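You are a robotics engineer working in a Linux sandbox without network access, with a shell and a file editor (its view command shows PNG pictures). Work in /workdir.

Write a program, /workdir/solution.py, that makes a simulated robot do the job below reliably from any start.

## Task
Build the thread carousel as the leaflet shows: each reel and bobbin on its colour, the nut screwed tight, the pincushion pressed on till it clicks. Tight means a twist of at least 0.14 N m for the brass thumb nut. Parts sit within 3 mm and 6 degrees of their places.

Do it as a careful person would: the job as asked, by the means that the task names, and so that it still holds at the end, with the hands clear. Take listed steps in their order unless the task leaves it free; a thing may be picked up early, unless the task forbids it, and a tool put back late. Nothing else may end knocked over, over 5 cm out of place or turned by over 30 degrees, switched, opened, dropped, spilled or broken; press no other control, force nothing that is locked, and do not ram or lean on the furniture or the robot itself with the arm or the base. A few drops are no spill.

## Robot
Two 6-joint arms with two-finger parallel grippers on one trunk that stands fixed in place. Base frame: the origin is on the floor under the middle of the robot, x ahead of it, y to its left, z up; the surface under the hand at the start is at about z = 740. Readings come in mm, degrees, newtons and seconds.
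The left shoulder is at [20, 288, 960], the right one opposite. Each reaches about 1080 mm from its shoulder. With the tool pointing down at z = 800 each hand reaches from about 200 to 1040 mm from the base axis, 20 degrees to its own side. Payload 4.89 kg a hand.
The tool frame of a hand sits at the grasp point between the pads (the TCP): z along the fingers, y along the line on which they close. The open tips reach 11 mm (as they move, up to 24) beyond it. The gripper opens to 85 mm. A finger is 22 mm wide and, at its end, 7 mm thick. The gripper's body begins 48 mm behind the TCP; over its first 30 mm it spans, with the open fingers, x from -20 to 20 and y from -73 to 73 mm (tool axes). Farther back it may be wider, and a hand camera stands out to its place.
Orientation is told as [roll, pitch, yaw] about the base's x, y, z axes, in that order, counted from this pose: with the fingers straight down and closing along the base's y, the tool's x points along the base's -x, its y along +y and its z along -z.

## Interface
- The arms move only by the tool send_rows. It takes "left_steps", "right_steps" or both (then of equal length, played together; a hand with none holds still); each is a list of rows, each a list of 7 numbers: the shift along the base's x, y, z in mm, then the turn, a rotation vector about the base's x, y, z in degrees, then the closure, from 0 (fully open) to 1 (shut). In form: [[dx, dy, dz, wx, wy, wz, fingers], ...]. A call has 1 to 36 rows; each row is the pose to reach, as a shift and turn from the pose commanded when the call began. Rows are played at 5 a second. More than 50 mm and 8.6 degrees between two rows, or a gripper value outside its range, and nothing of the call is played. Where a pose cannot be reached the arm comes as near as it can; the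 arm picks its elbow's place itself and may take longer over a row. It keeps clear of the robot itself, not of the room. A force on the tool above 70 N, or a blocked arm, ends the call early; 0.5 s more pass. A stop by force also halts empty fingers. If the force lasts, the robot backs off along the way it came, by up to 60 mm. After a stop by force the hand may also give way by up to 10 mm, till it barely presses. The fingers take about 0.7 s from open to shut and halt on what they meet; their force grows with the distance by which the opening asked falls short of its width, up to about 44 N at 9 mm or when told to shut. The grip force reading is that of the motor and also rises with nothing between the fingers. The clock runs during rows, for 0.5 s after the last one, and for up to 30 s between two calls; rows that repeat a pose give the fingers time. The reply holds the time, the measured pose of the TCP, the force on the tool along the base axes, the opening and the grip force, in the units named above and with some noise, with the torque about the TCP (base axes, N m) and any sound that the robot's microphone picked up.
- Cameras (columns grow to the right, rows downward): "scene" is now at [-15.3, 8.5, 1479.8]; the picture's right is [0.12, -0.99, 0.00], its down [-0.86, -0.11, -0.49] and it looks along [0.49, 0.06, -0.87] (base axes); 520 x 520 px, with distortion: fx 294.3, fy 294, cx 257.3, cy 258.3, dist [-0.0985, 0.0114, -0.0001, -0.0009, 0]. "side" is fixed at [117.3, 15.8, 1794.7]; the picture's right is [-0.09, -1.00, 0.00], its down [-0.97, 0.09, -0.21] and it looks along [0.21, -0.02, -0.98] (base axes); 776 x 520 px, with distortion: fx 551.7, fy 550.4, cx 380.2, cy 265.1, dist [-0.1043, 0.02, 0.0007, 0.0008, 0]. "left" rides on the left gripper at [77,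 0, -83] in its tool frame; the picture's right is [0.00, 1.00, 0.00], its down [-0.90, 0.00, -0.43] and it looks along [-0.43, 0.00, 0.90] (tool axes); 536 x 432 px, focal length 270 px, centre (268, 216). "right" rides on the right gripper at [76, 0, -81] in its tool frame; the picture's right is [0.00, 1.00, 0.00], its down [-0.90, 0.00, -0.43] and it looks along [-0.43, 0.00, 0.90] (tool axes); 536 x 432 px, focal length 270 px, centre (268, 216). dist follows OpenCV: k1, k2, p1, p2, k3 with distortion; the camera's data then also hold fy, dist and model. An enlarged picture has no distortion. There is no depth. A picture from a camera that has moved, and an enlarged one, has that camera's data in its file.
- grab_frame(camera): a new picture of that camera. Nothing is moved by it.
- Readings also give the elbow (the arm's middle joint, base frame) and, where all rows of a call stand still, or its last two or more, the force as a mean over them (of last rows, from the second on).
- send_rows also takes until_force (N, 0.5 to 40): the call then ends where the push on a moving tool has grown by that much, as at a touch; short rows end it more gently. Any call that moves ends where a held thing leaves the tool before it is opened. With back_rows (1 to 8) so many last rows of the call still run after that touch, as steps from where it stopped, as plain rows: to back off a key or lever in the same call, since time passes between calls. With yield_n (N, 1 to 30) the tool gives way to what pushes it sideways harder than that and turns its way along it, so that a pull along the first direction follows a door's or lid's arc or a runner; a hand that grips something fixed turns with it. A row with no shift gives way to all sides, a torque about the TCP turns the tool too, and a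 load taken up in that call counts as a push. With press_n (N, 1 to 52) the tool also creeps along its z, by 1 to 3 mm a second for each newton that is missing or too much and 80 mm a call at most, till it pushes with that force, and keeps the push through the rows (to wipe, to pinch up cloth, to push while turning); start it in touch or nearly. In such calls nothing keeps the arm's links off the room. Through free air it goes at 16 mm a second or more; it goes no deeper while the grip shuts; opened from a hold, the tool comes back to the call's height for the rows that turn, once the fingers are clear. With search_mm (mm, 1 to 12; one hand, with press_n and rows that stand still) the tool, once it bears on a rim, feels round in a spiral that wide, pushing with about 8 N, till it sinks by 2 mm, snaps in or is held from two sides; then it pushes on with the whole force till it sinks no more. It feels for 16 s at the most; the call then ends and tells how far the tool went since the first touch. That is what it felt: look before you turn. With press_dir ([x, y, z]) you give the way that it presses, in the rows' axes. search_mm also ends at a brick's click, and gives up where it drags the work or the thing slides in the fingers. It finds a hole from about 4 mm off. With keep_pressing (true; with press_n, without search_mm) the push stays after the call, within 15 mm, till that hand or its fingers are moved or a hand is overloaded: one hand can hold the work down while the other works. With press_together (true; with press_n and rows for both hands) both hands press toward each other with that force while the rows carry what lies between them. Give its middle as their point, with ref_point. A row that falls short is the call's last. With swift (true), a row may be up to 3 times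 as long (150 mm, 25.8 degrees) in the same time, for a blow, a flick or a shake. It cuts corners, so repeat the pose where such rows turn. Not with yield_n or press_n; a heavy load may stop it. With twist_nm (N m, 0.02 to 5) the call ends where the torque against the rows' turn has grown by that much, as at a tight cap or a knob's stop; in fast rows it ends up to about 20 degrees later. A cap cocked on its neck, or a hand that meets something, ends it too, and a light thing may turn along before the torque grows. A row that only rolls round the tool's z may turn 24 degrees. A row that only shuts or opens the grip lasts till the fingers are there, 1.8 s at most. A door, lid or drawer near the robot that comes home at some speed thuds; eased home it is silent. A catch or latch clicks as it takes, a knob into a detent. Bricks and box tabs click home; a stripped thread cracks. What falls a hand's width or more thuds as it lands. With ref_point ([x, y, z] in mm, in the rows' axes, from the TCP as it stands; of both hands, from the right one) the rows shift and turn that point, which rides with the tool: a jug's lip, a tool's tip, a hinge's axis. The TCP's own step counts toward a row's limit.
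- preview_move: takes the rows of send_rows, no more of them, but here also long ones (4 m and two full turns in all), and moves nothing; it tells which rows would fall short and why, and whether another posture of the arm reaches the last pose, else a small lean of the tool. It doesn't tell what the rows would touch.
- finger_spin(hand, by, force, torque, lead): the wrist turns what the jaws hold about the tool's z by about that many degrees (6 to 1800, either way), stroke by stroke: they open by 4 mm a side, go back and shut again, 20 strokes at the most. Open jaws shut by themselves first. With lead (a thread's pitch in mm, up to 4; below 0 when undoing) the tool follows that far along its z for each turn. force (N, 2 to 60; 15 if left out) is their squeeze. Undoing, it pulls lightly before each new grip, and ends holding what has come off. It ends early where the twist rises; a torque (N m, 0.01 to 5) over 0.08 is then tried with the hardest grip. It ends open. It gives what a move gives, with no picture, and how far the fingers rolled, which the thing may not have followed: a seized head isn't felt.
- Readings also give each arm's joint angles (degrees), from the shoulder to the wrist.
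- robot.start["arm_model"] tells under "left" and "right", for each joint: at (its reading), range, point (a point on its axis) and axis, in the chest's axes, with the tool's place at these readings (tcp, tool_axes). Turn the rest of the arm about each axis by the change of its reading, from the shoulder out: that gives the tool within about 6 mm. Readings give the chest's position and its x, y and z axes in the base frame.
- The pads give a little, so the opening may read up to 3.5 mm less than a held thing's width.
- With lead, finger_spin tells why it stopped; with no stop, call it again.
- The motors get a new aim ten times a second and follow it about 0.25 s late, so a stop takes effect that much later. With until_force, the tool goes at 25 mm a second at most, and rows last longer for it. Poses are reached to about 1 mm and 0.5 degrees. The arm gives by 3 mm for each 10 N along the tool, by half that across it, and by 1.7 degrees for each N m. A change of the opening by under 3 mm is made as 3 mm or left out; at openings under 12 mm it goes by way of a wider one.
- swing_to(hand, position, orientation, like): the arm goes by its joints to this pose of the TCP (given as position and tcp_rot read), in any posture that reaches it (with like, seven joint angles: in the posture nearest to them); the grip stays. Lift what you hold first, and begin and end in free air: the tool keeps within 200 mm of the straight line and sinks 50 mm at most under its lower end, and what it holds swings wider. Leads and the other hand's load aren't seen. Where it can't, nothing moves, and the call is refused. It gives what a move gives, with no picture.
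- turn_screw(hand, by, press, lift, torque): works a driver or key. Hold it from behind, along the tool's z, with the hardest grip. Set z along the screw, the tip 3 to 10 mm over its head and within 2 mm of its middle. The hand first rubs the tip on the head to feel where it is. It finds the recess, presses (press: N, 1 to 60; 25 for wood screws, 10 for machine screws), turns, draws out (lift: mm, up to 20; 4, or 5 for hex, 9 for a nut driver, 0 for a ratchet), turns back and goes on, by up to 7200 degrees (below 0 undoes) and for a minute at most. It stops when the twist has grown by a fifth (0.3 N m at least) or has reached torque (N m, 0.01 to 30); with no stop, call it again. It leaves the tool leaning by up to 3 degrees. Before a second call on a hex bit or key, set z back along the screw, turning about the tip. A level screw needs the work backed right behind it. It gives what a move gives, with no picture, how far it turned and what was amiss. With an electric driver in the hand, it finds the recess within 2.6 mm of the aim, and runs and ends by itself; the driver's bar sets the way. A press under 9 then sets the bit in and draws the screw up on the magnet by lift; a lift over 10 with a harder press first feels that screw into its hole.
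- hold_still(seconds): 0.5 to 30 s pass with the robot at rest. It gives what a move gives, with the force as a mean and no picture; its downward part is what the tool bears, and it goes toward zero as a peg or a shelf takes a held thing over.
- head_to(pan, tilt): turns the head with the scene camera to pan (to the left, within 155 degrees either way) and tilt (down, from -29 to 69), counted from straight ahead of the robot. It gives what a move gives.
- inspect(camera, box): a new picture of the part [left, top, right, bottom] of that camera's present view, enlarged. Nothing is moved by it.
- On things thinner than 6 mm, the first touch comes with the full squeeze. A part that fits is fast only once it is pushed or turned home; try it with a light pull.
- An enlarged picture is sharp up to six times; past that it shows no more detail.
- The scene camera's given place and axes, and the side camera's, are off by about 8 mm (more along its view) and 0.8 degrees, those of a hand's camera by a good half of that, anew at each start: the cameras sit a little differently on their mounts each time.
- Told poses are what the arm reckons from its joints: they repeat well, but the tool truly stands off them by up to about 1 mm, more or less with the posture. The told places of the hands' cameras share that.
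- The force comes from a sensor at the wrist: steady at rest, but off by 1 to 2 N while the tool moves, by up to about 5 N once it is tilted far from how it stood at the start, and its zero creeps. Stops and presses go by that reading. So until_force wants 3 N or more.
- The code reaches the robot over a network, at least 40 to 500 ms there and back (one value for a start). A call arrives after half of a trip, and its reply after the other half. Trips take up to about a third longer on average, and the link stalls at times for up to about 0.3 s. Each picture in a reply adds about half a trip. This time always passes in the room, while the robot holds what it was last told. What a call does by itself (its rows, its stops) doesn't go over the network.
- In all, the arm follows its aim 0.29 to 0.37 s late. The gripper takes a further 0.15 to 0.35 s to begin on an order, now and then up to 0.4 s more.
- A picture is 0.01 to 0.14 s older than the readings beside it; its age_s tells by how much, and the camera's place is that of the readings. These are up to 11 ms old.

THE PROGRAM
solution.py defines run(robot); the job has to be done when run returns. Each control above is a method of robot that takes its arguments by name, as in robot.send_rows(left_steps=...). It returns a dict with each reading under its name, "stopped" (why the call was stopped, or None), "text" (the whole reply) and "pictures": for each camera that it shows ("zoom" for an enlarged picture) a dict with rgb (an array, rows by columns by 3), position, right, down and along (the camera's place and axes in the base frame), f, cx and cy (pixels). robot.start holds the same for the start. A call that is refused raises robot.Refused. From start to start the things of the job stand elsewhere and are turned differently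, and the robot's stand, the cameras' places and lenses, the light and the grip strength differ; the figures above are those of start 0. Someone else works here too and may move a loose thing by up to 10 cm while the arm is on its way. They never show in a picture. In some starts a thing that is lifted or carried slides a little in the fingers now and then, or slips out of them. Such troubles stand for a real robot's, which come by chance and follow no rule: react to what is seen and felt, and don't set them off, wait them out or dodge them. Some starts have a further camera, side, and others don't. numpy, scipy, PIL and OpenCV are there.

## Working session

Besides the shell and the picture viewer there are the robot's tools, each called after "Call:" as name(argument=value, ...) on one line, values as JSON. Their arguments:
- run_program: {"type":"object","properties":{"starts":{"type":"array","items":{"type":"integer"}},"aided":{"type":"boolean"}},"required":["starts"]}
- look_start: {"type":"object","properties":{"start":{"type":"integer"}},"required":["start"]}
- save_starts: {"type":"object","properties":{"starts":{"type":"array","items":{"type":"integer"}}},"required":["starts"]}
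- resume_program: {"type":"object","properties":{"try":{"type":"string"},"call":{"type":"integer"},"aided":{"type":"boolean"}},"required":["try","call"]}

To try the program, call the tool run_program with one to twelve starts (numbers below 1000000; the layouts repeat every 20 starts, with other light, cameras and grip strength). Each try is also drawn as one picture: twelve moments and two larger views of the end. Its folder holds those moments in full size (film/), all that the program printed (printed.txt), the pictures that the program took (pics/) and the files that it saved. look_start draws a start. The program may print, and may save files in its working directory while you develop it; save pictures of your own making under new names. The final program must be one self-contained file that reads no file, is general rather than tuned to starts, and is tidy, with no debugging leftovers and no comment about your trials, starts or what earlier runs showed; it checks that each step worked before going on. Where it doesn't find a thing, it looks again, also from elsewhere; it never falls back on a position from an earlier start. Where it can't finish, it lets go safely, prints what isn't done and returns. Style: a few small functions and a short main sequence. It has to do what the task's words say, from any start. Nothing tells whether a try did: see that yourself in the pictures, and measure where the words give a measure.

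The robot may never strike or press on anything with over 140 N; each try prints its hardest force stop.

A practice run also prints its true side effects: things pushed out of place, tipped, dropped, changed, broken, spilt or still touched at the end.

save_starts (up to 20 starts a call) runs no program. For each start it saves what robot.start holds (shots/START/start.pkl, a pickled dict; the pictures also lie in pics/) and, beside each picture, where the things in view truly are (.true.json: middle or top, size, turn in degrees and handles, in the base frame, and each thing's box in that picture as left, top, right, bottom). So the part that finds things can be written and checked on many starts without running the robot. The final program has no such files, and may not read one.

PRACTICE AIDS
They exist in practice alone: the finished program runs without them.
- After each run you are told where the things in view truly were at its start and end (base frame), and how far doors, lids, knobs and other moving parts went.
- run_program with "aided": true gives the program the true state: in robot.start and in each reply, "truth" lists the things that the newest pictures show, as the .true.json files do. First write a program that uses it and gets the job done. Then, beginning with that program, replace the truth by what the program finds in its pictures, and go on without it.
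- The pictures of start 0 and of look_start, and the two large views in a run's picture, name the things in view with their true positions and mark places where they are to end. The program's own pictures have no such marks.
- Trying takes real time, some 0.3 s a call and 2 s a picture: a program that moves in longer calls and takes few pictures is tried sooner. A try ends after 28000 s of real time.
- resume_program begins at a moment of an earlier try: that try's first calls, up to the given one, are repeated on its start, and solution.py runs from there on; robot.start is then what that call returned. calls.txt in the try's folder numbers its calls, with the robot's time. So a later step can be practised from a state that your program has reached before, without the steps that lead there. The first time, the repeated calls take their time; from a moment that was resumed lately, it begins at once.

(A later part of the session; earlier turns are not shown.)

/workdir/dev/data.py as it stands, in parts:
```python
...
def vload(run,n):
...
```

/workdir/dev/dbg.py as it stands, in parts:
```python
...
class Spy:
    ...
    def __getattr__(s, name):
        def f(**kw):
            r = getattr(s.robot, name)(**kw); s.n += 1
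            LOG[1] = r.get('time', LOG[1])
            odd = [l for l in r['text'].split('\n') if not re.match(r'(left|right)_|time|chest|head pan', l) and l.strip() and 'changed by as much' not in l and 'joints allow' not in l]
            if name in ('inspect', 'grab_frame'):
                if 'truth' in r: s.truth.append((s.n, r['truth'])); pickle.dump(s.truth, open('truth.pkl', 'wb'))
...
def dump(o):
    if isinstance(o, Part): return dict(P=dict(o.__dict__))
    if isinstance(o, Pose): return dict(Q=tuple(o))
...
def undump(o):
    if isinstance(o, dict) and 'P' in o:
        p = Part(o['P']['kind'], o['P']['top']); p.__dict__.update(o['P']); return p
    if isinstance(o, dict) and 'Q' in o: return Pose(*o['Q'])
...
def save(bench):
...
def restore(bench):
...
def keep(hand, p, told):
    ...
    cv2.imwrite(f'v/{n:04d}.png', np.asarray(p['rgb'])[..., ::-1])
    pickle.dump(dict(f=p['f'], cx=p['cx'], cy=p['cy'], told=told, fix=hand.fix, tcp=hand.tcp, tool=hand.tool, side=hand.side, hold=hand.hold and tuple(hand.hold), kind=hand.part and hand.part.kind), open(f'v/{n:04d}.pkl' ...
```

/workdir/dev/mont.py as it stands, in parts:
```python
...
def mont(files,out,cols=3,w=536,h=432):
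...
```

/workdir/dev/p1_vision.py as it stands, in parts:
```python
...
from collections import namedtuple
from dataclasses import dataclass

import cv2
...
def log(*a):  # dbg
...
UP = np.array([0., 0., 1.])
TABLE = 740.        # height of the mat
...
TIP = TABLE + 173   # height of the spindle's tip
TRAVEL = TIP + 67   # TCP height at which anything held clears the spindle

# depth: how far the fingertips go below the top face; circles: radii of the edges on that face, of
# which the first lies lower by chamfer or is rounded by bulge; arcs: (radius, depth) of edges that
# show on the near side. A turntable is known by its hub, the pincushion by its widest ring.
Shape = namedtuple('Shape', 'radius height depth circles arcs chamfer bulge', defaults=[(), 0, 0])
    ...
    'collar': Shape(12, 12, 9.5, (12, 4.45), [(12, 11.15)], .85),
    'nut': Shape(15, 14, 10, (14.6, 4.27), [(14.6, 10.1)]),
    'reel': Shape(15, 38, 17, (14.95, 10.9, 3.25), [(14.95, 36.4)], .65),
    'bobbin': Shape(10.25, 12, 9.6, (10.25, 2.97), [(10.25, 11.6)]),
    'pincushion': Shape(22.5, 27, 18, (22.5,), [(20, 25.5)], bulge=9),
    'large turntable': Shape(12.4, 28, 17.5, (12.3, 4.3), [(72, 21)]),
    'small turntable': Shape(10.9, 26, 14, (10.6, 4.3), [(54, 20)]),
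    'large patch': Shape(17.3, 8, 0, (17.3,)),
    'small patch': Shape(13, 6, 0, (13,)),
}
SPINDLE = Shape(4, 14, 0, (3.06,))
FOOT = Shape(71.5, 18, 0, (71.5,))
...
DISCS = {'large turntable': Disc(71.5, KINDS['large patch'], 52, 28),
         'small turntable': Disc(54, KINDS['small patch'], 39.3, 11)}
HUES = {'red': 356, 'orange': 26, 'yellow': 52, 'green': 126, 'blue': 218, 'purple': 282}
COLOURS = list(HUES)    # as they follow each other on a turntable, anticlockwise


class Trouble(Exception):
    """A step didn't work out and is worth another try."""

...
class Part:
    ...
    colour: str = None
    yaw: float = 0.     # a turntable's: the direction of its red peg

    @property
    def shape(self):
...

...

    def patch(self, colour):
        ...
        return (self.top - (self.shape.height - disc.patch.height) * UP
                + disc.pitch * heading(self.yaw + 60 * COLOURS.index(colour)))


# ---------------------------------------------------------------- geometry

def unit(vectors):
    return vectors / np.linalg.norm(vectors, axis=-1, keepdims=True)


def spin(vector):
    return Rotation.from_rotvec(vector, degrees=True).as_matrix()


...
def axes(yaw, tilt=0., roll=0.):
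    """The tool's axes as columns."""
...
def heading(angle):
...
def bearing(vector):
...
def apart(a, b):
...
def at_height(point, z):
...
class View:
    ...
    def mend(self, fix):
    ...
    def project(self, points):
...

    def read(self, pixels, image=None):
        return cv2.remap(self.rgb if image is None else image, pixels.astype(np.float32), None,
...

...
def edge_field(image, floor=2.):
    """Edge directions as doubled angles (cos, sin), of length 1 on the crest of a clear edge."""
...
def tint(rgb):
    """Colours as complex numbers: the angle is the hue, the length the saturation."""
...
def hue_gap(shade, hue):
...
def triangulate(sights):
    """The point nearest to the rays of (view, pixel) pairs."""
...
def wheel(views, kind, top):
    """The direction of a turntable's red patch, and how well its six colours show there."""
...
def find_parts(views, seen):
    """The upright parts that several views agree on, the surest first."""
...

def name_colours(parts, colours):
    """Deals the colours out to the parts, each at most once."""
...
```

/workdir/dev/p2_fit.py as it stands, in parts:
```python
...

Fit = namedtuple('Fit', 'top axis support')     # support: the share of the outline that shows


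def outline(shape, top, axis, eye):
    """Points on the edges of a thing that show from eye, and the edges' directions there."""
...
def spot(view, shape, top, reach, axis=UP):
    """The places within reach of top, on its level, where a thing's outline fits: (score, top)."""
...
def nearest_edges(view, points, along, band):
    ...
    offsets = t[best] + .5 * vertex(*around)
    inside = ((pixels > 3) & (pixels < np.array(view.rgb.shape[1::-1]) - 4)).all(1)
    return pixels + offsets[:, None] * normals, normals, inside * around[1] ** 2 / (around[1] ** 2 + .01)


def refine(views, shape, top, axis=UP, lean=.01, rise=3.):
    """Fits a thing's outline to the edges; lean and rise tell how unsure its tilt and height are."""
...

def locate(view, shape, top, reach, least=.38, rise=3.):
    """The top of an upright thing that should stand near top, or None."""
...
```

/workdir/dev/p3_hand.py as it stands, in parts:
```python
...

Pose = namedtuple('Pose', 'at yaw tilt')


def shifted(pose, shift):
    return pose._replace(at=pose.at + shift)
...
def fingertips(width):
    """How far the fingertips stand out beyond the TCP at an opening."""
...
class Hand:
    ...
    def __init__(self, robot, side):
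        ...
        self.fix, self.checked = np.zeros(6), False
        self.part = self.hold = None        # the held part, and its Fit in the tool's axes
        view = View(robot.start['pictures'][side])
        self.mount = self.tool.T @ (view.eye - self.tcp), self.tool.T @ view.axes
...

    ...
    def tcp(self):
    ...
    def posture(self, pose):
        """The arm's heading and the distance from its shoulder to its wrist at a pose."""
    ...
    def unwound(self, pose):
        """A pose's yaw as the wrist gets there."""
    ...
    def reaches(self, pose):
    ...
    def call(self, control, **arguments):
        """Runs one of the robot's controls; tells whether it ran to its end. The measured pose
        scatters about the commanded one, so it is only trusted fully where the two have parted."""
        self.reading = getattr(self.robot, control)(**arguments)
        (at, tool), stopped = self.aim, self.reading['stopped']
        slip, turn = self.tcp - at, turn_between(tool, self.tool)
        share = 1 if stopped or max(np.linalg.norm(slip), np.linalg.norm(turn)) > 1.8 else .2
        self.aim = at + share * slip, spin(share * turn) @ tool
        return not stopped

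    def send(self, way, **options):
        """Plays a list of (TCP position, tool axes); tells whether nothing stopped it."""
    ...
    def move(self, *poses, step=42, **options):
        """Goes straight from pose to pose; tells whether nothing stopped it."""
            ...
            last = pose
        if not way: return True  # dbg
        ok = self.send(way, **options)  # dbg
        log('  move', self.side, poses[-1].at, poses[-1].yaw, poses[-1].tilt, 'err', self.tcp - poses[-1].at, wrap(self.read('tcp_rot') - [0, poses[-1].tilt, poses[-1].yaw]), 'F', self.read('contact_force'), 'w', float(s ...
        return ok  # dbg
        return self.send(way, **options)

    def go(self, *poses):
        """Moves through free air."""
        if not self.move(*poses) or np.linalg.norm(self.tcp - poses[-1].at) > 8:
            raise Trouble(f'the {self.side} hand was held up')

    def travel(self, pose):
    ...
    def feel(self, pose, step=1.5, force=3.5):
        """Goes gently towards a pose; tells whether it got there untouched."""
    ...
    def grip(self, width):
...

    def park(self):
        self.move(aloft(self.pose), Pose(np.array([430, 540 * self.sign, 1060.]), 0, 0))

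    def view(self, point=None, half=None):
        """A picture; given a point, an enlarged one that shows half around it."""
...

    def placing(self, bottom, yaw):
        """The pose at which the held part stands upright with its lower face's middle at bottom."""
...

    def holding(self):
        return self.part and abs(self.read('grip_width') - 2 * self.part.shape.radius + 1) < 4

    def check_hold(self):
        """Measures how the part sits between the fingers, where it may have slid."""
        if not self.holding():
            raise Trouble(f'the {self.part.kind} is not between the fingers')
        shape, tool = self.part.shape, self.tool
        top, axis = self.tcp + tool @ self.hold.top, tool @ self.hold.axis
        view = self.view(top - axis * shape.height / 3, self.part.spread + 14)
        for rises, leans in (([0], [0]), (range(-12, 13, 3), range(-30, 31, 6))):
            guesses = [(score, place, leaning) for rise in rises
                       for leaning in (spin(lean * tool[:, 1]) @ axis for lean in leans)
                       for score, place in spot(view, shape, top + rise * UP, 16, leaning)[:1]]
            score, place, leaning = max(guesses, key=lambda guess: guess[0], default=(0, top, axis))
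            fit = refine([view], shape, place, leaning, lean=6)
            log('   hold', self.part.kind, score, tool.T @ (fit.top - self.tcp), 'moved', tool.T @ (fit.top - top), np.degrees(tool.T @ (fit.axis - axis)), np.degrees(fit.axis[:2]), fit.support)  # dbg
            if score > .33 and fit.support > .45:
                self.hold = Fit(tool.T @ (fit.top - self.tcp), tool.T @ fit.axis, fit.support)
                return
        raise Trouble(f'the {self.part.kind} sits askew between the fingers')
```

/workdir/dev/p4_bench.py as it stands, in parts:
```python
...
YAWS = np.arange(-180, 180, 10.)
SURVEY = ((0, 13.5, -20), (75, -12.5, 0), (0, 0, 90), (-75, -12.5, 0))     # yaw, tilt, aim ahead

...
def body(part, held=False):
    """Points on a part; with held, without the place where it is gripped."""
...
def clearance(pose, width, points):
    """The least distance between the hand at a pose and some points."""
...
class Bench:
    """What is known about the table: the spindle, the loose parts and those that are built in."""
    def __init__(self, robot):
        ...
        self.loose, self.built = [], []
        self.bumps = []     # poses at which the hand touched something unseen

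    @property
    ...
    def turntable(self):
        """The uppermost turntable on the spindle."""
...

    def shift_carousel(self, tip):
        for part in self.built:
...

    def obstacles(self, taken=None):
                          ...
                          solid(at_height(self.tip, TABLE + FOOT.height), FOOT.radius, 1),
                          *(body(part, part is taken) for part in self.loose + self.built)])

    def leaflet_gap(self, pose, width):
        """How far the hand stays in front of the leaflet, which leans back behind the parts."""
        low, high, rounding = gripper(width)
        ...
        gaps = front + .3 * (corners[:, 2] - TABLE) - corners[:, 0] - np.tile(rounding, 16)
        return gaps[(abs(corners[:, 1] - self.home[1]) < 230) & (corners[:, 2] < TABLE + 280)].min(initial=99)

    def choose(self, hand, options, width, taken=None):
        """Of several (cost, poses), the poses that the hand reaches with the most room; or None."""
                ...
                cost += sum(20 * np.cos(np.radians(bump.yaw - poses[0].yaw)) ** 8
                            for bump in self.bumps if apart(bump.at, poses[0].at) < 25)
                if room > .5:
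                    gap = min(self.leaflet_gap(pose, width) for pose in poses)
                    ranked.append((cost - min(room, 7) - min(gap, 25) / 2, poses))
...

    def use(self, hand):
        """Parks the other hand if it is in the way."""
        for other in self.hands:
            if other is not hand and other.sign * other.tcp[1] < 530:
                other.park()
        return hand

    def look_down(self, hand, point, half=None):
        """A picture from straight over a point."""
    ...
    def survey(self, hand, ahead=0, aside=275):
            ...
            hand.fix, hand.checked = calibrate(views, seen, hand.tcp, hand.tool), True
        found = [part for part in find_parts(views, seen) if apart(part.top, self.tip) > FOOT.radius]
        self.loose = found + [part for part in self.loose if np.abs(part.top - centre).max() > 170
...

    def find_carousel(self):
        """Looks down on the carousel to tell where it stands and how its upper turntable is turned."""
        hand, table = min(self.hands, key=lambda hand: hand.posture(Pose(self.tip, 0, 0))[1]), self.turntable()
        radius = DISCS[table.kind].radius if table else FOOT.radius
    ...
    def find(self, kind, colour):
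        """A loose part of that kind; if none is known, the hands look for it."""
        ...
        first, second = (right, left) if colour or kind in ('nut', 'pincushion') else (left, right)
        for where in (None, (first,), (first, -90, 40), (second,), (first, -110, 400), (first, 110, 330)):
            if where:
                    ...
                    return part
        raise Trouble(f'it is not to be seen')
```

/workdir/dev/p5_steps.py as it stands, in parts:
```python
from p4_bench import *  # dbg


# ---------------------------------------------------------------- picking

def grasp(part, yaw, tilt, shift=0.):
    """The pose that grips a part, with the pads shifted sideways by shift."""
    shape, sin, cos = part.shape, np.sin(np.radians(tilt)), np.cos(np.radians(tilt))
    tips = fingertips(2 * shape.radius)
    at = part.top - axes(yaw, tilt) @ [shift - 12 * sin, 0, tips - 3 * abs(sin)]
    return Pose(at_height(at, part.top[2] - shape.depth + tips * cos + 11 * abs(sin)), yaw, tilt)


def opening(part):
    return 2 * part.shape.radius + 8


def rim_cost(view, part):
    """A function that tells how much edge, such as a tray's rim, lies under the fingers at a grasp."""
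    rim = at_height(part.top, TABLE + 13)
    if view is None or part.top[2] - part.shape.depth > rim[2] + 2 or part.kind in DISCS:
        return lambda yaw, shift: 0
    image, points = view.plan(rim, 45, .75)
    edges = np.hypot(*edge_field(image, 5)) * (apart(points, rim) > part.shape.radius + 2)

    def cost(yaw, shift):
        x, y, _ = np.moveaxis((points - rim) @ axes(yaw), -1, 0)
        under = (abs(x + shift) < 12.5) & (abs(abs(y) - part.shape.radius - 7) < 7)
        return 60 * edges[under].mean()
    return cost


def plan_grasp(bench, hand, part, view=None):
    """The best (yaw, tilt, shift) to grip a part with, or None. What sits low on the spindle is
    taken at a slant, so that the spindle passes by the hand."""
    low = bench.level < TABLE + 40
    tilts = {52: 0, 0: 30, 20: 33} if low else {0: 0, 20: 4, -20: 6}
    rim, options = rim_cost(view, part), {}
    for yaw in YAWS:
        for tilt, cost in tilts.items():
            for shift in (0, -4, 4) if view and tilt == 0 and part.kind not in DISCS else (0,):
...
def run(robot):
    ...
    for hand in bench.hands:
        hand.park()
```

```bash
cd /workdir/dev && python3 - <<'EOF'
def sub(f,*pairs):
    s=open(f).read()
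    for a,b in pairs:
        assert a in s,(f,a)
        s=s.replace(a,b)
    open(f,'w').write(s)
def between(f,a,b,new):
    s=open(f).read(); i=s.index(a); j=s.index(b,i) if b else len(s)
    open(f,'w').write(s[:i]+new+s[j:])
open('ed.py','w').write('''def sub(f,*pairs):
    s=open(f).read()
    for a,b in pairs:
        assert a in s,(f,a)
        s=s.replace(a,b)
    open(f,'w').write(s)
def between(f,a,b,new):
    s=open(f).read(); i=s.index(a); j=s.index(b,i) if b else len(s)
    open(f,'w').write(s[:i]+new+s[j:])
''')
sub('p1_vision.py',
("from dataclasses import dataclass\n","from dataclasses import dataclass, replace\n"),
("Shape(15, 14, 10, (14.6, 4.27), [(14.6, 10.1)])","Shape(15, 15, 11, (14.7, 4.27), [(14.7, 10.1)])"),
("[(14.95, 36.4)]","[(14.95, 36.8)]"),
("[(20, 25.5)]","[(20, 26)]"),
("Shape(17.3, 8, 0, (17.3,))","Shape(17.4, 8, 0, (17.4,))"),
("Shape(13, 6, 0, (13,))","Shape(13.1, 7.5, 0, (13.1,))"),
("KINDS['small patch'], 39.3, 11)","KINDS['small patch'], 39.3, 10)"),
('''COLOURS = list(HUES)    # as they follow each other on a turntable, anticlockwise
''','''COLOURS = list(HUES)    # as they follow each other on a turntable, anticlockwise

Pose = namedtuple('Pose', 'at yaw tilt')
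Fit = namedtuple('Fit', 'top axis support')     # support: the share of the outline that shows
'''),
('''    yaw: float = 0.     # a turntable's: the direction of its red peg
''','''    yaw: float = 0.     # a turntable's: the direction of its red peg
    hold: Fit = None    # how it sits in a hand, in the tool's axes
'''),
('''                + disc.pitch * heading(self.yaw + 60 * COLOURS.index(colour)))
''','''                + disc.pitch * heading(self.yaw + 60 * COLOURS.index(colour)))

    def gripped(self, tcp, tool):
        """The part as a hand holds it that grips it there."""
        return replace(self, hold=Fit(tool.T @ (self.top - tcp), tool.T @ UP, 1))

    def placing(self, bottom, yaw):
        """The pose at which the held part stands upright with its lower face's middle at bottom."""
        top, axis, _ = self.hold
        tilt = np.degrees(np.arctan2(axis[0], -axis[2]))
        return Pose(bottom - axes(yaw, tilt) @ (top - self.shape.height * axis), yaw, tilt)
'''),
('''    def read(self, pixels, image=None):''','''    def shows(self, pixels):
        return ((pixels > 3) & (pixels < np.array(self.rgb.shape[1::-1]) - 4)).all(-1)

    def read(self, pixels, image=None):'''),
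('''def name_colours(''','''def bare_mat(views, centre):
    """Points on the mat, each with the room that it has to the nearest rim or thing."""
    votes = 0
    for view in views:
        image, points = view.plan(at_height(centre, TABLE + 4), 330, 2)
        green = (hue_gap(tint(image), 150) < 35) & (abs(tint(image)) > .1)
        votes += green * view.shows(view.project(points)) * np.where(np.hypot(*edge_field(image, 9)) < .5, 1, -1)
    room = 2 * cv2.distanceTransform(np.pad(votes > 0, 1).astype(np.uint8), cv2.DIST_L2, 5)[1:-1, 1:-1]
    return list(zip(points[::5, ::5].reshape(-1, 3), room[::5, ::5].ravel()))


def name_colours('''))
sub('p2_fit.py',
("Fit = namedtuple('Fit', 'top axis support')     # support: the share of the outline that shows\n\n\n",""),
('''    inside = ((pixels > 3) & (pixels < np.array(view.rgb.shape[1::-1]) - 4)).all(1)
    return pixels + offsets[:, None] * normals, normals, inside * around[1] ** 2 / (around[1] ** 2 + .01)
''','''    weights = view.shows(pixels) * around[1] ** 2 / (around[1] ** 2 + .01)
    return pixels + offsets[:, None] * normals, normals, weights
'''),
("def locate(view, shape, top, reach, least=.38, rise=3.):","def locate(view, shape, top, reach, rise=3., least=.38):"))
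sub('p3_hand.py',
("Pose = namedtuple('Pose', 'at yaw tilt')\n\n\n",""),
("        self.part = self.hold = None        # the held part, and its Fit in the tool's axes\n",
 "        self.part = None                    # what it holds\n        self.bumps = []                     # poses that it didn't get to\n"),
('''        self.reading = getattr(self.robot, control)(**arguments)
''','''        try:
            self.reading = getattr(self.robot, control)(**arguments)
        except self.robot.Refused as refusal:
            raise Trouble(f'a move was refused: {refusal}')
'''),
("        if not way: return True  # dbg\n",""),
("        ok = self.send(way, **options)  # dbg\n","        ok = self.send(way, **options)  # dbg\n        if not way: return True  # dbg\n"),
('''            raise Trouble(f'the {self.side} hand was held up')
''','''            self.bumps.append(poses[-1])
            raise Trouble(f'the {self.side} hand was held up')

    def rise(self):
        self.go(aloft(self.pose))
'''),
('''    def park(self):
        self.move(aloft(self.pose), Pose(np.array([430, 540 * self.sign, 1060.]), 0, 0))

''',''))
between('p3_hand.py',"    def placing(self, bottom, yaw):",None,'''    def holding(self):
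        """Whether the fingers are held apart by something."""
        return self.read('grip_width') > self.width + 3

    def check_hold(self):
        """Measures how the part sits between the fingers, where it may have slid."""
        part, shape, tool = self.part, self.part.shape, self.tool
        if not self.holding():
            raise Trouble('it has slipped out of the fingers')
        top, axis = self.tcp + tool @ part.hold.top, tool @ part.hold.axis
        view = self.view(top - axis * shape.height / 3, part.spread + 14)
        for rises, leans in (([0], [0]), (range(-12, 13, 3), range(-30, 31, 6))):
            guesses = [(score, place, leaning) for rise in rises
                       for leaning in (spin(lean * tool[:, 1]) @ axis for lean in leans)
                       for score, place in spot(view, shape, top + rise * UP, 16, leaning)[:1]]
            score, place, leaning = max(guesses, key=lambda guess: guess[0], default=(0, top, axis))
            fit = refine([view], shape, place, leaning, lean=6)
            log('   hold', part.kind, score, tool.T @ (fit.top - self.tcp), 'moved', tool.T @ (fit.top - top), np.degrees(tool.T @ (fit.axis - axis)), np.degrees(fit.axis[:2]), fit.support)  # dbg
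            if score > .3 and fit.support > .45:
                part.hold = Fit(tool.T @ (fit.top - self.tcp), tool.T @ fit.axis, fit.support)
                return
        raise Trouble('it sits askew between the fingers')
''')
sub('p4_bench.py',
("        self.bumps = []     # poses at which the hand touched something unseen\n","        self.mat = []       # (point, room) on the bare mat\n"),
("self.bumps if","hand.bumps if"),
('''    def shift_carousel(self, tip):''','''    def seat(self, part):
        """Where a part's lower face comes to rest when it is put on."""
        if part.colour:
            return self.turntable().patch(part.colour)
        return at_height(self.tip, self.level + RESTS.get(part.kind, 0))

    def shift_carousel(self, tip):'''),
("SURVEY = ((0, 13.5","RESTS = {'nut': 8, 'pincushion': 3}     # how high these rest until they are screwed or pressed on\nSURVEY = ((0, 13.5"),
("body(part, part is taken)","body(part, taken is part)"),
('''    def leaflet_gap(self, pose, width):
        """How far the hand stays in front of the leaflet, which leans back behind the parts."""''','''    def leeway(self, pose, width):
        """How far the hand keeps from the leaflet, which leans back behind the parts, and from the
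        wall at the table's left end."""'''),
('''        return gaps[(abs(corners[:, 1] - self.home[1]) < 230) & (corners[:, 2] < TABLE + 280)].min(initial=99)
''','''        before = (abs(corners[:, 1] - self.home[1]) < 230) & (corners[:, 2] < TABLE + 280)
        return gaps[before].min(initial=self.home[1] + 540 - corners[:, 1].max())
'''),
("self.leaflet_gap(","self.leeway("),
('''    def use(self, hand):
        """Parks the other hand if it is in the way."""
        for other in self.hands:
            if other is not hand and other.sign * other.tcp[1] < 530:
                other.park()
        return hand
''','''    def park(self, hand):
        place = np.array([430, 400 * hand.sign + (0 if self.home is None else self.home[1]), 1060])
        if np.linalg.norm(hand.tcp - place) > 40:
            hand.move(aloft(hand.pose), Pose(place, 0, 0))

    def use(self, hand):
        """Gets the other hand out of the way."""
        self.park(self.hands[hand is self.hands[0]])
        return hand

    def nearest_hand(self):
        """The hand that stretches the least to get to the spindle."""
        return min(self.hands, key=lambda hand: hand.posture(Pose(self.tip, 0, 0))[1])
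'''),
('''        found = [part for part in find_parts(views, seen) if''','''        self.mat += bare_mat(views, centre)
        found = [part for part in find_parts(views, seen) if'''),
("hand, table = min(self.hands, key=lambda hand: hand.posture(Pose(self.tip, 0, 0))[1]), self.turntable()","hand, table = self.nearest_hand(), self.turntable()"),
("            hand.park()\n        for pan","            self.park(hand)\n        for pan"),
("(first, -110, 400), (first, 110, 330))","(first, -110, 330), (first, 110, 330))"),
("raise Trouble(f'it is not to be seen')","raise Trouble('it is not to be seen')"))
open('p5_steps.py','w').write('''from p4_bench import *  # dbg


# ---------------------------------------------------------------- planning

def grasp(part, yaw, tilt, shift=0.):
    """The pose that grips a part, with the pads shifted sideways by shift."""
    shape, sin, cos = part.shape, np.sin(np.radians(tilt)), np.cos(np.radians(tilt))
    tips = fingertips(2 * shape.radius)
    at = part.top - axes(yaw, tilt) @ [shift - 12 * sin, 0, tips - 3 * abs(sin)]
    return Pose(at_height(at, part.top[2] - shape.depth + tips * cos + 11 * abs(sin)), yaw, tilt)


def opening(part):
    return 2 * part.shape.radius + 8


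def rim_cost(view, part):
    """A function that tells how much edge, such as a tray's rim, lies under the fingers at a grasp."""
    rim = at_height(part.top, TABLE + 13)
    if view is None or part.top[2] - part.shape.depth > rim[2] + 2 or part.kind in DISCS:
        return lambda yaw, shift: 0
    image, points = view.plan(rim, 45, .75)
    edges = np.hypot(*edge_field(image, 5)) * (apart(points, rim) > part.shape.radius + 2)

    def cost(yaw, shift):
        x, y, _ = np.moveaxis((points - rim) @ axes(yaw), -1, 0)
        under = (abs(x + shift) < 12.5) & (abs(abs(y) - part.shape.radius - 7) < 7)
        return 60 * edges[under].mean()
    return cost


def plan_fitting(bench, hand, part):
    """The pose for putting a held part on, followed by those to look from beforehand; or None."""
    options = []
    for yaw in YAWS:
        seat = part.placing(bench.seat(part), yaw)
        if part.colour:
            options.append((0, [seat, shifted(seat, 48 * UP + 1.3 * max(seat.tilt, 0) * heading(yaw))]))
        elif hand.reaches(seat):
            pose = part.placing(bench.tip + 20 * UP, yaw)
            ahead = (part.spread + 8 + max(pose.tilt, 0) / 2.5) * heading(yaw)
            options.append((0, [pose, *(shifted(pose, ahead + side * heading(yaw + 90)) for side in (-52, 52))]))
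    return bench.choose(hand, options, opening(part))


def plan_grasp(bench, hand, part, direct, view=None):
    """The best (yaw, tilt, shift) to grip a part with, or None; with direct, one that the part can
    be put on with. What sits low on the spindle is held at a slant, to let the spindle pass the hand."""
    tilts = {52: 0, 44: 4} if direct and bench.level < TABLE + 40 else {0: 0, 20: 4, -20: 6}
    rim, options = rim_cost(view, part), {}
    for tilt, cost in tilts.items():
        if direct and not plan_fitting(bench, hand, part.gripped(grasp(part, 0, tilt).at, axes(0, tilt))):
            continue
        for shift in (0, -4, 4) if view and tilt == 0 and part.kind not in DISCS else (0,):
            for yaw in YAWS:
                options[yaw, tilt, shift] = cost + abs(shift) / 4 + rim(yaw, shift), [grasp(part, yaw, tilt, shift)]
    best = bench.choose(hand, options.values(), opening(part), part)
    return next((key for key, (_, poses) in options.items() if poses is best), None)


def free_spot(bench, hand, near):
    """The pose that stands the held part on bare mat, as close to a point as may be."""
    part = hand.part
    for place, room in sorted(bench.mat, key=lambda entry: apart(entry[0], near)):
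        if room > part.spread + 12 and apart(place, bench.tip) > FOOT.radius + part.spread + 40 and all(
                apart(place, other.top) > part.spread + other.spread + 30 for other in bench.loose):
            poses = bench.choose(hand, [(0, [part.placing(at_height(place, TABLE), yaw)]) for yaw in YAWS],
                                 opening(part))
            if poses:
                return poses[0]
    return part.placing(part.top - part.shape.height * UP, hand.pose.yaw)


# ---------------------------------------------------------------- picking and setting down

def approach(hand, part, plan):
    """Takes a close look at a part and brings the open fingers down around it; tells whether it was there."""
    shape = part.shape
    hand.travel(shifted(grasp(part, *plan), (shape.depth + 22) * UP))
    view = hand.view(part.top - shape.height / 3 * UP, part.spread + 14)
    top = locate(view, shape, part.top, 6, rise=1.5, least=.3)
    if top is None:
        return False
    part.top = top
    pose = grasp(part, *plan)
    if not (hand.feel(shifted(pose, (shape.depth + 3) * UP), 5) and hand.feel(pose, 2.5)):
        if hand.tcp[2] - pose.at[2] > shape.depth - 4:
            hand.bumps.append(pose)
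            raise Trouble('the hand touched something on its way down')
        hand.move(shifted(hand.pose, UP))
    return True


def pick(bench, hand, part, direct):
    """Looks at a part from above, grips it and lifts it."""
    hand.width = opening(part)
    view = bench.look_down(hand, part.top, part.spread + 45)
    top = locate(view, part.shape, part.top, 12, rise=.3)
    if top is not None:
        part.top = top
        plan = plan_grasp(bench, hand, part, direct, view) or plan_grasp(bench, hand, part, False, view)
        if not plan:
            raise Trouble('there is no room to grip it')
    if top is None or not approach(hand, part, plan):
        bench.loose.remove(part)
        raise Trouble('it is no longer where it was')
    hand.grip(2 * part.shape.radius - 11)
    bench.loose.remove(part)
    if abs(hand.read('grip_width') - 2 * part.shape.radius + .5) > 3:
        hand.bumps.append(hand.pose)
        hand.grip(opening(part))
        raise Trouble('the fingers did not close on it')
    hand.part = part.gripped(hand.tcp, hand.tool)
    hand.move(shifted(hand.pose, 12 * UP), step=6)
    hand.rise()
    hand.check_hold()


def let_go(hand):
    """Opens the fingers a little and draws the hand straight up; gives the part that it held."""
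    part, hand.part = hand.part, None
    part.top = hand.tcp + hand.tool @ part.hold.top
    hand.grip(opening(part))
    hand.move(shifted(hand.pose, (part.shape.depth + 4) * UP), step=8)
    hand.rise()
    return part


def set_down(bench, hand, near):
    """Stands the held part on the mat, close to a point."""
    pose = free_spot(bench, hand, near)
    hand.travel(aloft(pose))
    if hand.feel(shifted(pose, 12 * UP), 5):
        hand.feel(shifted(pose, -5 * UP))
    bench.loose.append(let_go(hand))


def fetch(bench, kind, colour):
    """Gets a part into a hand that can put it on, if need be by way of the mat in front of the foot."""
    for _ in range(3):
        part = bench.find(kind, colour)
        hands = bench.hands[::1 if part.top[1] > bench.home[1] else -1]
        hand, direct = next(((hand, direct) for direct in (True, False) for hand in hands
                             if plan_grasp(bench, hand, part, direct)), (hands[0], False))
        log('  FETCH', hand.side, direct)  # dbg
        pick(bench, hand, part, direct)
        if direct:
            return hand
        set_down(bench, hand, bench.tip - [130, 0, 0])
        bench.loose.reverse()
    raise Trouble('no hand can both grip it and put it on')


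# ---------------------------------------------------------------- putting on

def find_tip(bench, hand, lookouts):
    """Measures the spindle's tip from two sides."""
    views, sights = [], []
    hand.travel(lookouts[0])
    for pose in lookouts:
        hand.go(pose)
        views.append(hand.view(bench.tip - 4 * UP, 20))
        found = spot(views[-1], SPINDLE, bench.tip, 10)
        log('   tip', [(round(float(s), 2), p - bench.tip) for s, p in found[:2]])  # dbg
        if not found or found[0][0] < .33:
            hand.bumps.append(shifted(pose, np.append(bench.tip[:2] - pose.at[:2], 0)))
            raise Trouble('the spindle is no longer where it was')
        sights.append((views[-1], views[-1].project(found[0][1])))
    fit = refine(views, SPINDLE, triangulate(sights))
    log('   tip fit', fit.top, fit.top - bench.tip, fit.support)  # dbg
    if abs(fit.top[2] - TIP) > 5:
        raise Trouble('the views of the spindle disagree')
    bench.shift_carousel(fit.top)
    return fit.top


def find_peg(bench, hand, lookout):
    """Measures the tip of the peg that has the held part's colour."""
    table, colour = bench.turntable(), hand.part.colour
    disc = DISCS[table.kind]
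    before = table.patch(colour)
    hand.travel(aloft(lookout))
    view = hand.view(table.patch(colour), 1.4 * disc.radius)
    log('   wheel', table.yaw, wheel([view], table.kind, table.top))  # dbg
    table.yaw, fit = wheel([view], table.kind, table.top)
    patch = locate(view, disc.patch, table.patch(colour), 10, rise=.3)
    if patch is not None and apart(patch, before) < 15:
        hand.go(shifted(lookout, patch - before))
        patch = locate(hand.view(patch, disc.patch.radius + 8), disc.patch, patch, 5, rise=1.5)
        if patch is not None:
            table.yaw = bearing(patch - bench.tip) - 60 * COLOURS.index(colour)
            return patch + disc.peg * UP
    raise Trouble('its peg is no longer where it was')


def thread(hand, tip, yaw):
    """Brings the held part's hole over the tip of a peg or of the spindle, probing around it if
    need be; gives the place where it went on."""
    for turn in (None, 180, 0, 120, 300, 240, 60):
        place = tip if turn is None else tip + 1.4 * heading(yaw + turn)
        hand.go(hand.part.placing(place + 12 * UP, yaw))
        hand.check_hold()
        hand.move(hand.part.placing(place + 4 * UP, yaw), step=5)
        if hand.feel(hand.part.placing(place - 6 * UP, yaw), 1.2, 4):
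            return place
        log('MISSED')  # dbg
        hand.move(shifted(hand.pose, 6 * UP))
    raise Trouble('its hole does not go over the tip')


def lower(bench, hand, place, yaw):
    """Lowers the threaded part on to its seat, or as far as the spindle leaves room for the hand."""
    part, points = hand.part, bench.obstacles()
    seat = part.placing(at_height(place, bench.seat(part)[2]), yaw)
    points = points[points[:, 2] > bench.level + 3]
    short = 0 if part.colour else next(rise for rise in range(0, 300, 2)
                                       if clearance(shifted(seat, rise * UP), opening(part), points) > 3)
    goal = shifted(seat, (short or min(5, hand.tcp[2] - seat.at[2])) * UP)
    if not hand.feel(goal, 5, 5):
        hand.feel(goal, force=9)
    if not short:
        hand.feel(shifted(seat, -5 * UP))
    log('   seated', short, hand.tcp[2] - seat.at[2])  # dbg
    if hand.tcp[2] - seat.at[2] > short + 4.5:
        raise Trouble('it does not go all the way down')


def put_on(bench, hand):
    """Puts the held part on its peg or on the spindle."""
    poses = plan_fitting(bench, hand, hand.part)
    if not poses:
        raise Trouble('it cannot be put on as it is held')
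    if hand.part.colour:
        tip = find_peg(bench, hand, poses[1])
    else:
        tip = find_tip(bench, hand, poses[1:])
        hand.go(hand.part.placing(tip + 20 * UP, poses[0].yaw))
    lower(bench, hand, thread(hand, tip, poses[0].yaw), poses[0].yaw)
    let_go(hand)


def confirm(bench, hand, part):
    """Checks by a picture, from other sides if need be, that a part sits in its place."""
    top = bench.seat(part) + part.shape.height * UP
    for turn in (0, 50, -100):
        pose = aloft(Pose(top, hand.pose.yaw + turn, 0))
        if turn and hand.reaches(pose):
            hand.travel(pose)
        view = hand.view(top, part.spread + 20)
        found = locate(view, part.shape, top, 4.5, rise=1.5, least=.32)
        if found is not None:
            part.top = at_height(found if part.colour else top, top[2])
            if part.kind in DISCS:
                part.yaw = wheel([view], part.kind, found)[0]
            return
    raise Trouble('it does not show in its place')


def add(bench, kind, colour):
    """Builds in one part."""
    hand = fetch(bench, kind, colour)
    part = hand.part
    try:
        put_on(bench, hand)
    except Trouble:
        if hand.holding():
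            raise
        log('LOST')  # dbg
        hand.part = None
        hand.rise()
    confirm(bench, hand, part)
    bench.built.append(part)


# ---------------------------------------------------------------- screwing and pressing

def upright_over(bench, hand, point):
    """The yaw with which the hand best stands upright over a point of the carousel."""
    poses = bench.choose(hand, [(abs(hand.unwound(pose) - hand.posture(pose)[0]) / 30, [pose])
                                for pose in (aloft(Pose(point, yaw, 0)) for yaw in YAWS)], hand.width)
    if not poses:
        raise Trouble('the top of the spindle is out of reach')
    return poses[0].yaw


def straddle(bench, hand, nut):
    """Brings the open fingers around the nut."""
    hand.width = opening(nut)
    if not approach(hand, nut, (upright_over(bench, hand, nut.top), 0)):
        raise Trouble('the nut is no longer where it was')
    bench.shift_carousel(nut.top)


def twist(hand, nut):
    """Grips the nut and turns it on, pressing so that the foot stays; gives the most twist that held."""
    hand.grip(2 * nut.shape.radius - 11)
    hand.send([hand.aim] * 4, press_n=6)
    rest, most = hand.read('torque')[2], 0
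    for _ in range(8):
        at, tool = hand.aim
        hand.send([(at, spin(-turn * UP) @ tool) for turn in (1, 2, 3, 4, 4, 4)], press_n=6, twist_nm=TIGHT + .1)
        most = max(most, hand.read('torque')[2] - rest)
        log('   twist', hand.read('torque')[2] - rest, hand.tcp, hand.read('contact_force'))  # dbg
        if most > TIGHT + .06:
            break
    hand.grip(opening(nut))
    return most


def tighten(bench):
    """Screws the nut down and measures that it is tight."""
    hand, nut = bench.use(bench.nearest_hand()), bench.built[-1]
    for _ in range(6):
        straddle(bench, hand, nut)
        hand.call('finger_spin', hand=hand.side, by=1800, lead=PITCH, torque=.08)
        nut.top[2] = max(bench.level, nut.top[2] - PITCH * hand.reading.get('fingers rolled', 0) / 360)
        if hand.reading['stopped']:
            straddle(bench, hand, nut)
            if twist(hand, nut) > TIGHT + .02 and nut.top[2] < bench.level + 2.5:
                return hand.rise()
    raise Trouble('it does not get tight')


def press_home(bench):
    """Presses on the pincushion with shut fingers till it clicks."""
    hand, cushion = bench.use(bench.nearest_hand()), bench.built[-1]
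    hand.width = opening(cushion)
    yaw, reach = upright_over(bench, hand, cushion.top), (cushion.shape.bulge + fingertips(0)) * UP
    hand.travel(Pose(cushion.top + reach + 25 * UP, yaw, 0))
    top = locate(hand.view(cushion.top, 40), cushion.shape, cushion.top, 6, rise=.3, least=.3)
    if top is None:
        raise Trouble('the pincushion is no longer where it was')
    hand.grip(0)
    if hand.feel(Pose(top + reach + 6 * UP, yaw, 0), 5):
        hand.feel(Pose(top + reach - 8 * UP, yaw, 0))
    for force in (22, 30, 40):
        hand.send([hand.aim] * 10, press_n=force)
        log('   press', force, hand.tcp - top - reach, hand.read('contact_force'), hand.reading.get('heard'))  # dbg
        if any(sound in str(hand.reading.get('heard')) for sound in ('snap', 'click')):
            return hand.rise()
    raise Trouble('it does not click')


# ---------------------------------------------------------------- the job

def release(bench):
    """Sets down whatever is held and raises the hands."""
    for hand in bench.hands:
        if hand.part and hand.holding():
            set_down(bench, bench.use(hand), hand.part.top)
        elif hand.holding():
            hand.grip(min(85, hand.read('grip_width') + 8))
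        hand.part = None
        hand.move(aloft(hand.pose))


def persist(bench, name, step, *arguments):
    """Runs a step till it works, with empty hands and a new look at the carousel after each mishap."""
    for attempt in range(7):
        try:
            if attempt:
                release(bench)
            if attempt and bench.mat:
                bench.find_carousel()
            step(bench, *arguments)
            return True
        except Trouble as trouble:
            print(f'{name}: {trouble}')
            log('TROUBLE', name, trouble)  # dbg
    return False


def adding(kind, colours=(None,)):
    return [(f'the {colour} {kind}' if colour else f'the {kind}', add, kind, colour) for colour in colours]


STEPS = [('finding the parts', Bench.get_bearings),
         *adding('ring'), *adding('large turntable'), *adding('reel', COLOURS),
         *adding('spacer'), *adding('ring'), *adding('small turntable'), *adding('bobbin', COLOURS),
         *adding('collar'), *adding('nut'), ('tightening the nut', tighten),
         *adding('pincushion'), ('pressing the pincushion home', press_home)]


def run(robot):
    robot = Spy(robot)  # dbg
    bench = Bench(robot)
    if RESUME: restore(bench)  # dbg
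    steps = list(STEPS)
    steps = steps[getattr(bench, 'done', 0):]; log('STEP', steps[0][0])  # dbg
    while steps and persist(bench, *steps[0]):
        steps.pop(0)
        bench.done = len(STEPS) - len(steps); save(bench); log('STEP', steps and steps[0][0])  # dbg
    persist(bench, 'letting go', release)
    for hand in bench.hands:
        bench.park(hand)
    print('Not done: ' + ', '.join(name for name, *_ in steps) if steps else 'The carousel is built.')
''')
sub('p1_vision.py',("TRAVEL = TIP + 67   # TCP height at which anything held clears the spindle\n","TRAVEL = TIP + 67   # TCP height at which anything held clears the spindle\nPITCH = 1.25        # of the spindle's thread\nTIGHT = .14         # the twist that the nut needs, in N m\n"))
sub('dbg.py',("hold=hand.hold and tuple(hand.hold)","hold=hand.part and tuple(hand.part.hold)"),
("    if isinstance(o, Part): return dict(P=dict(o.__dict__))","    if isinstance(o, Part): return dict(P={k: dump(v) for k, v in o.__dict__.items()})"),
("p.__dict__.update(o['P']); return p","p.__dict__.update({k: undump(v) for k, v in o['P'].items()}); return p"),
("and 'joints allow' not in l]","and 'joints allow' not in l and 'stops so far' not in l]"))
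EOF
cat > t14.py <<'EOF'
from data import *; from p1_vision import *; from mont import mont
ims=[]
for ns,c in (((6,8,10,12),[399,-175,740]),((15,17,19,21),[399,375,740])):
    views=[vload('009_start0',n) for n in ns]
    for v in views: v.mend(vload('009_start0',78 if ns[0]==6 else 25).meta['fix'])
    m=bare_mat(views,np.array(c,float))
    im,pts=views[-2].plan(np.array([c[0],c[1],744.]),330,1); im=im[...,::-1].astype(np.uint8).copy()
    for p,r in m:
        if r>27: cv2.circle(im,(int(p[1]-c[1]+330),int(p[0]-c[0]+330)),2,(0,0,255) if r>84 else (255,0,0),-1)
    ims.append(im[::-1,::-1].copy())
mont(ims[::-1],'/tmp/a.png',2,660,660)
EOF
python3 t14.py
```

```text
(no output)
```

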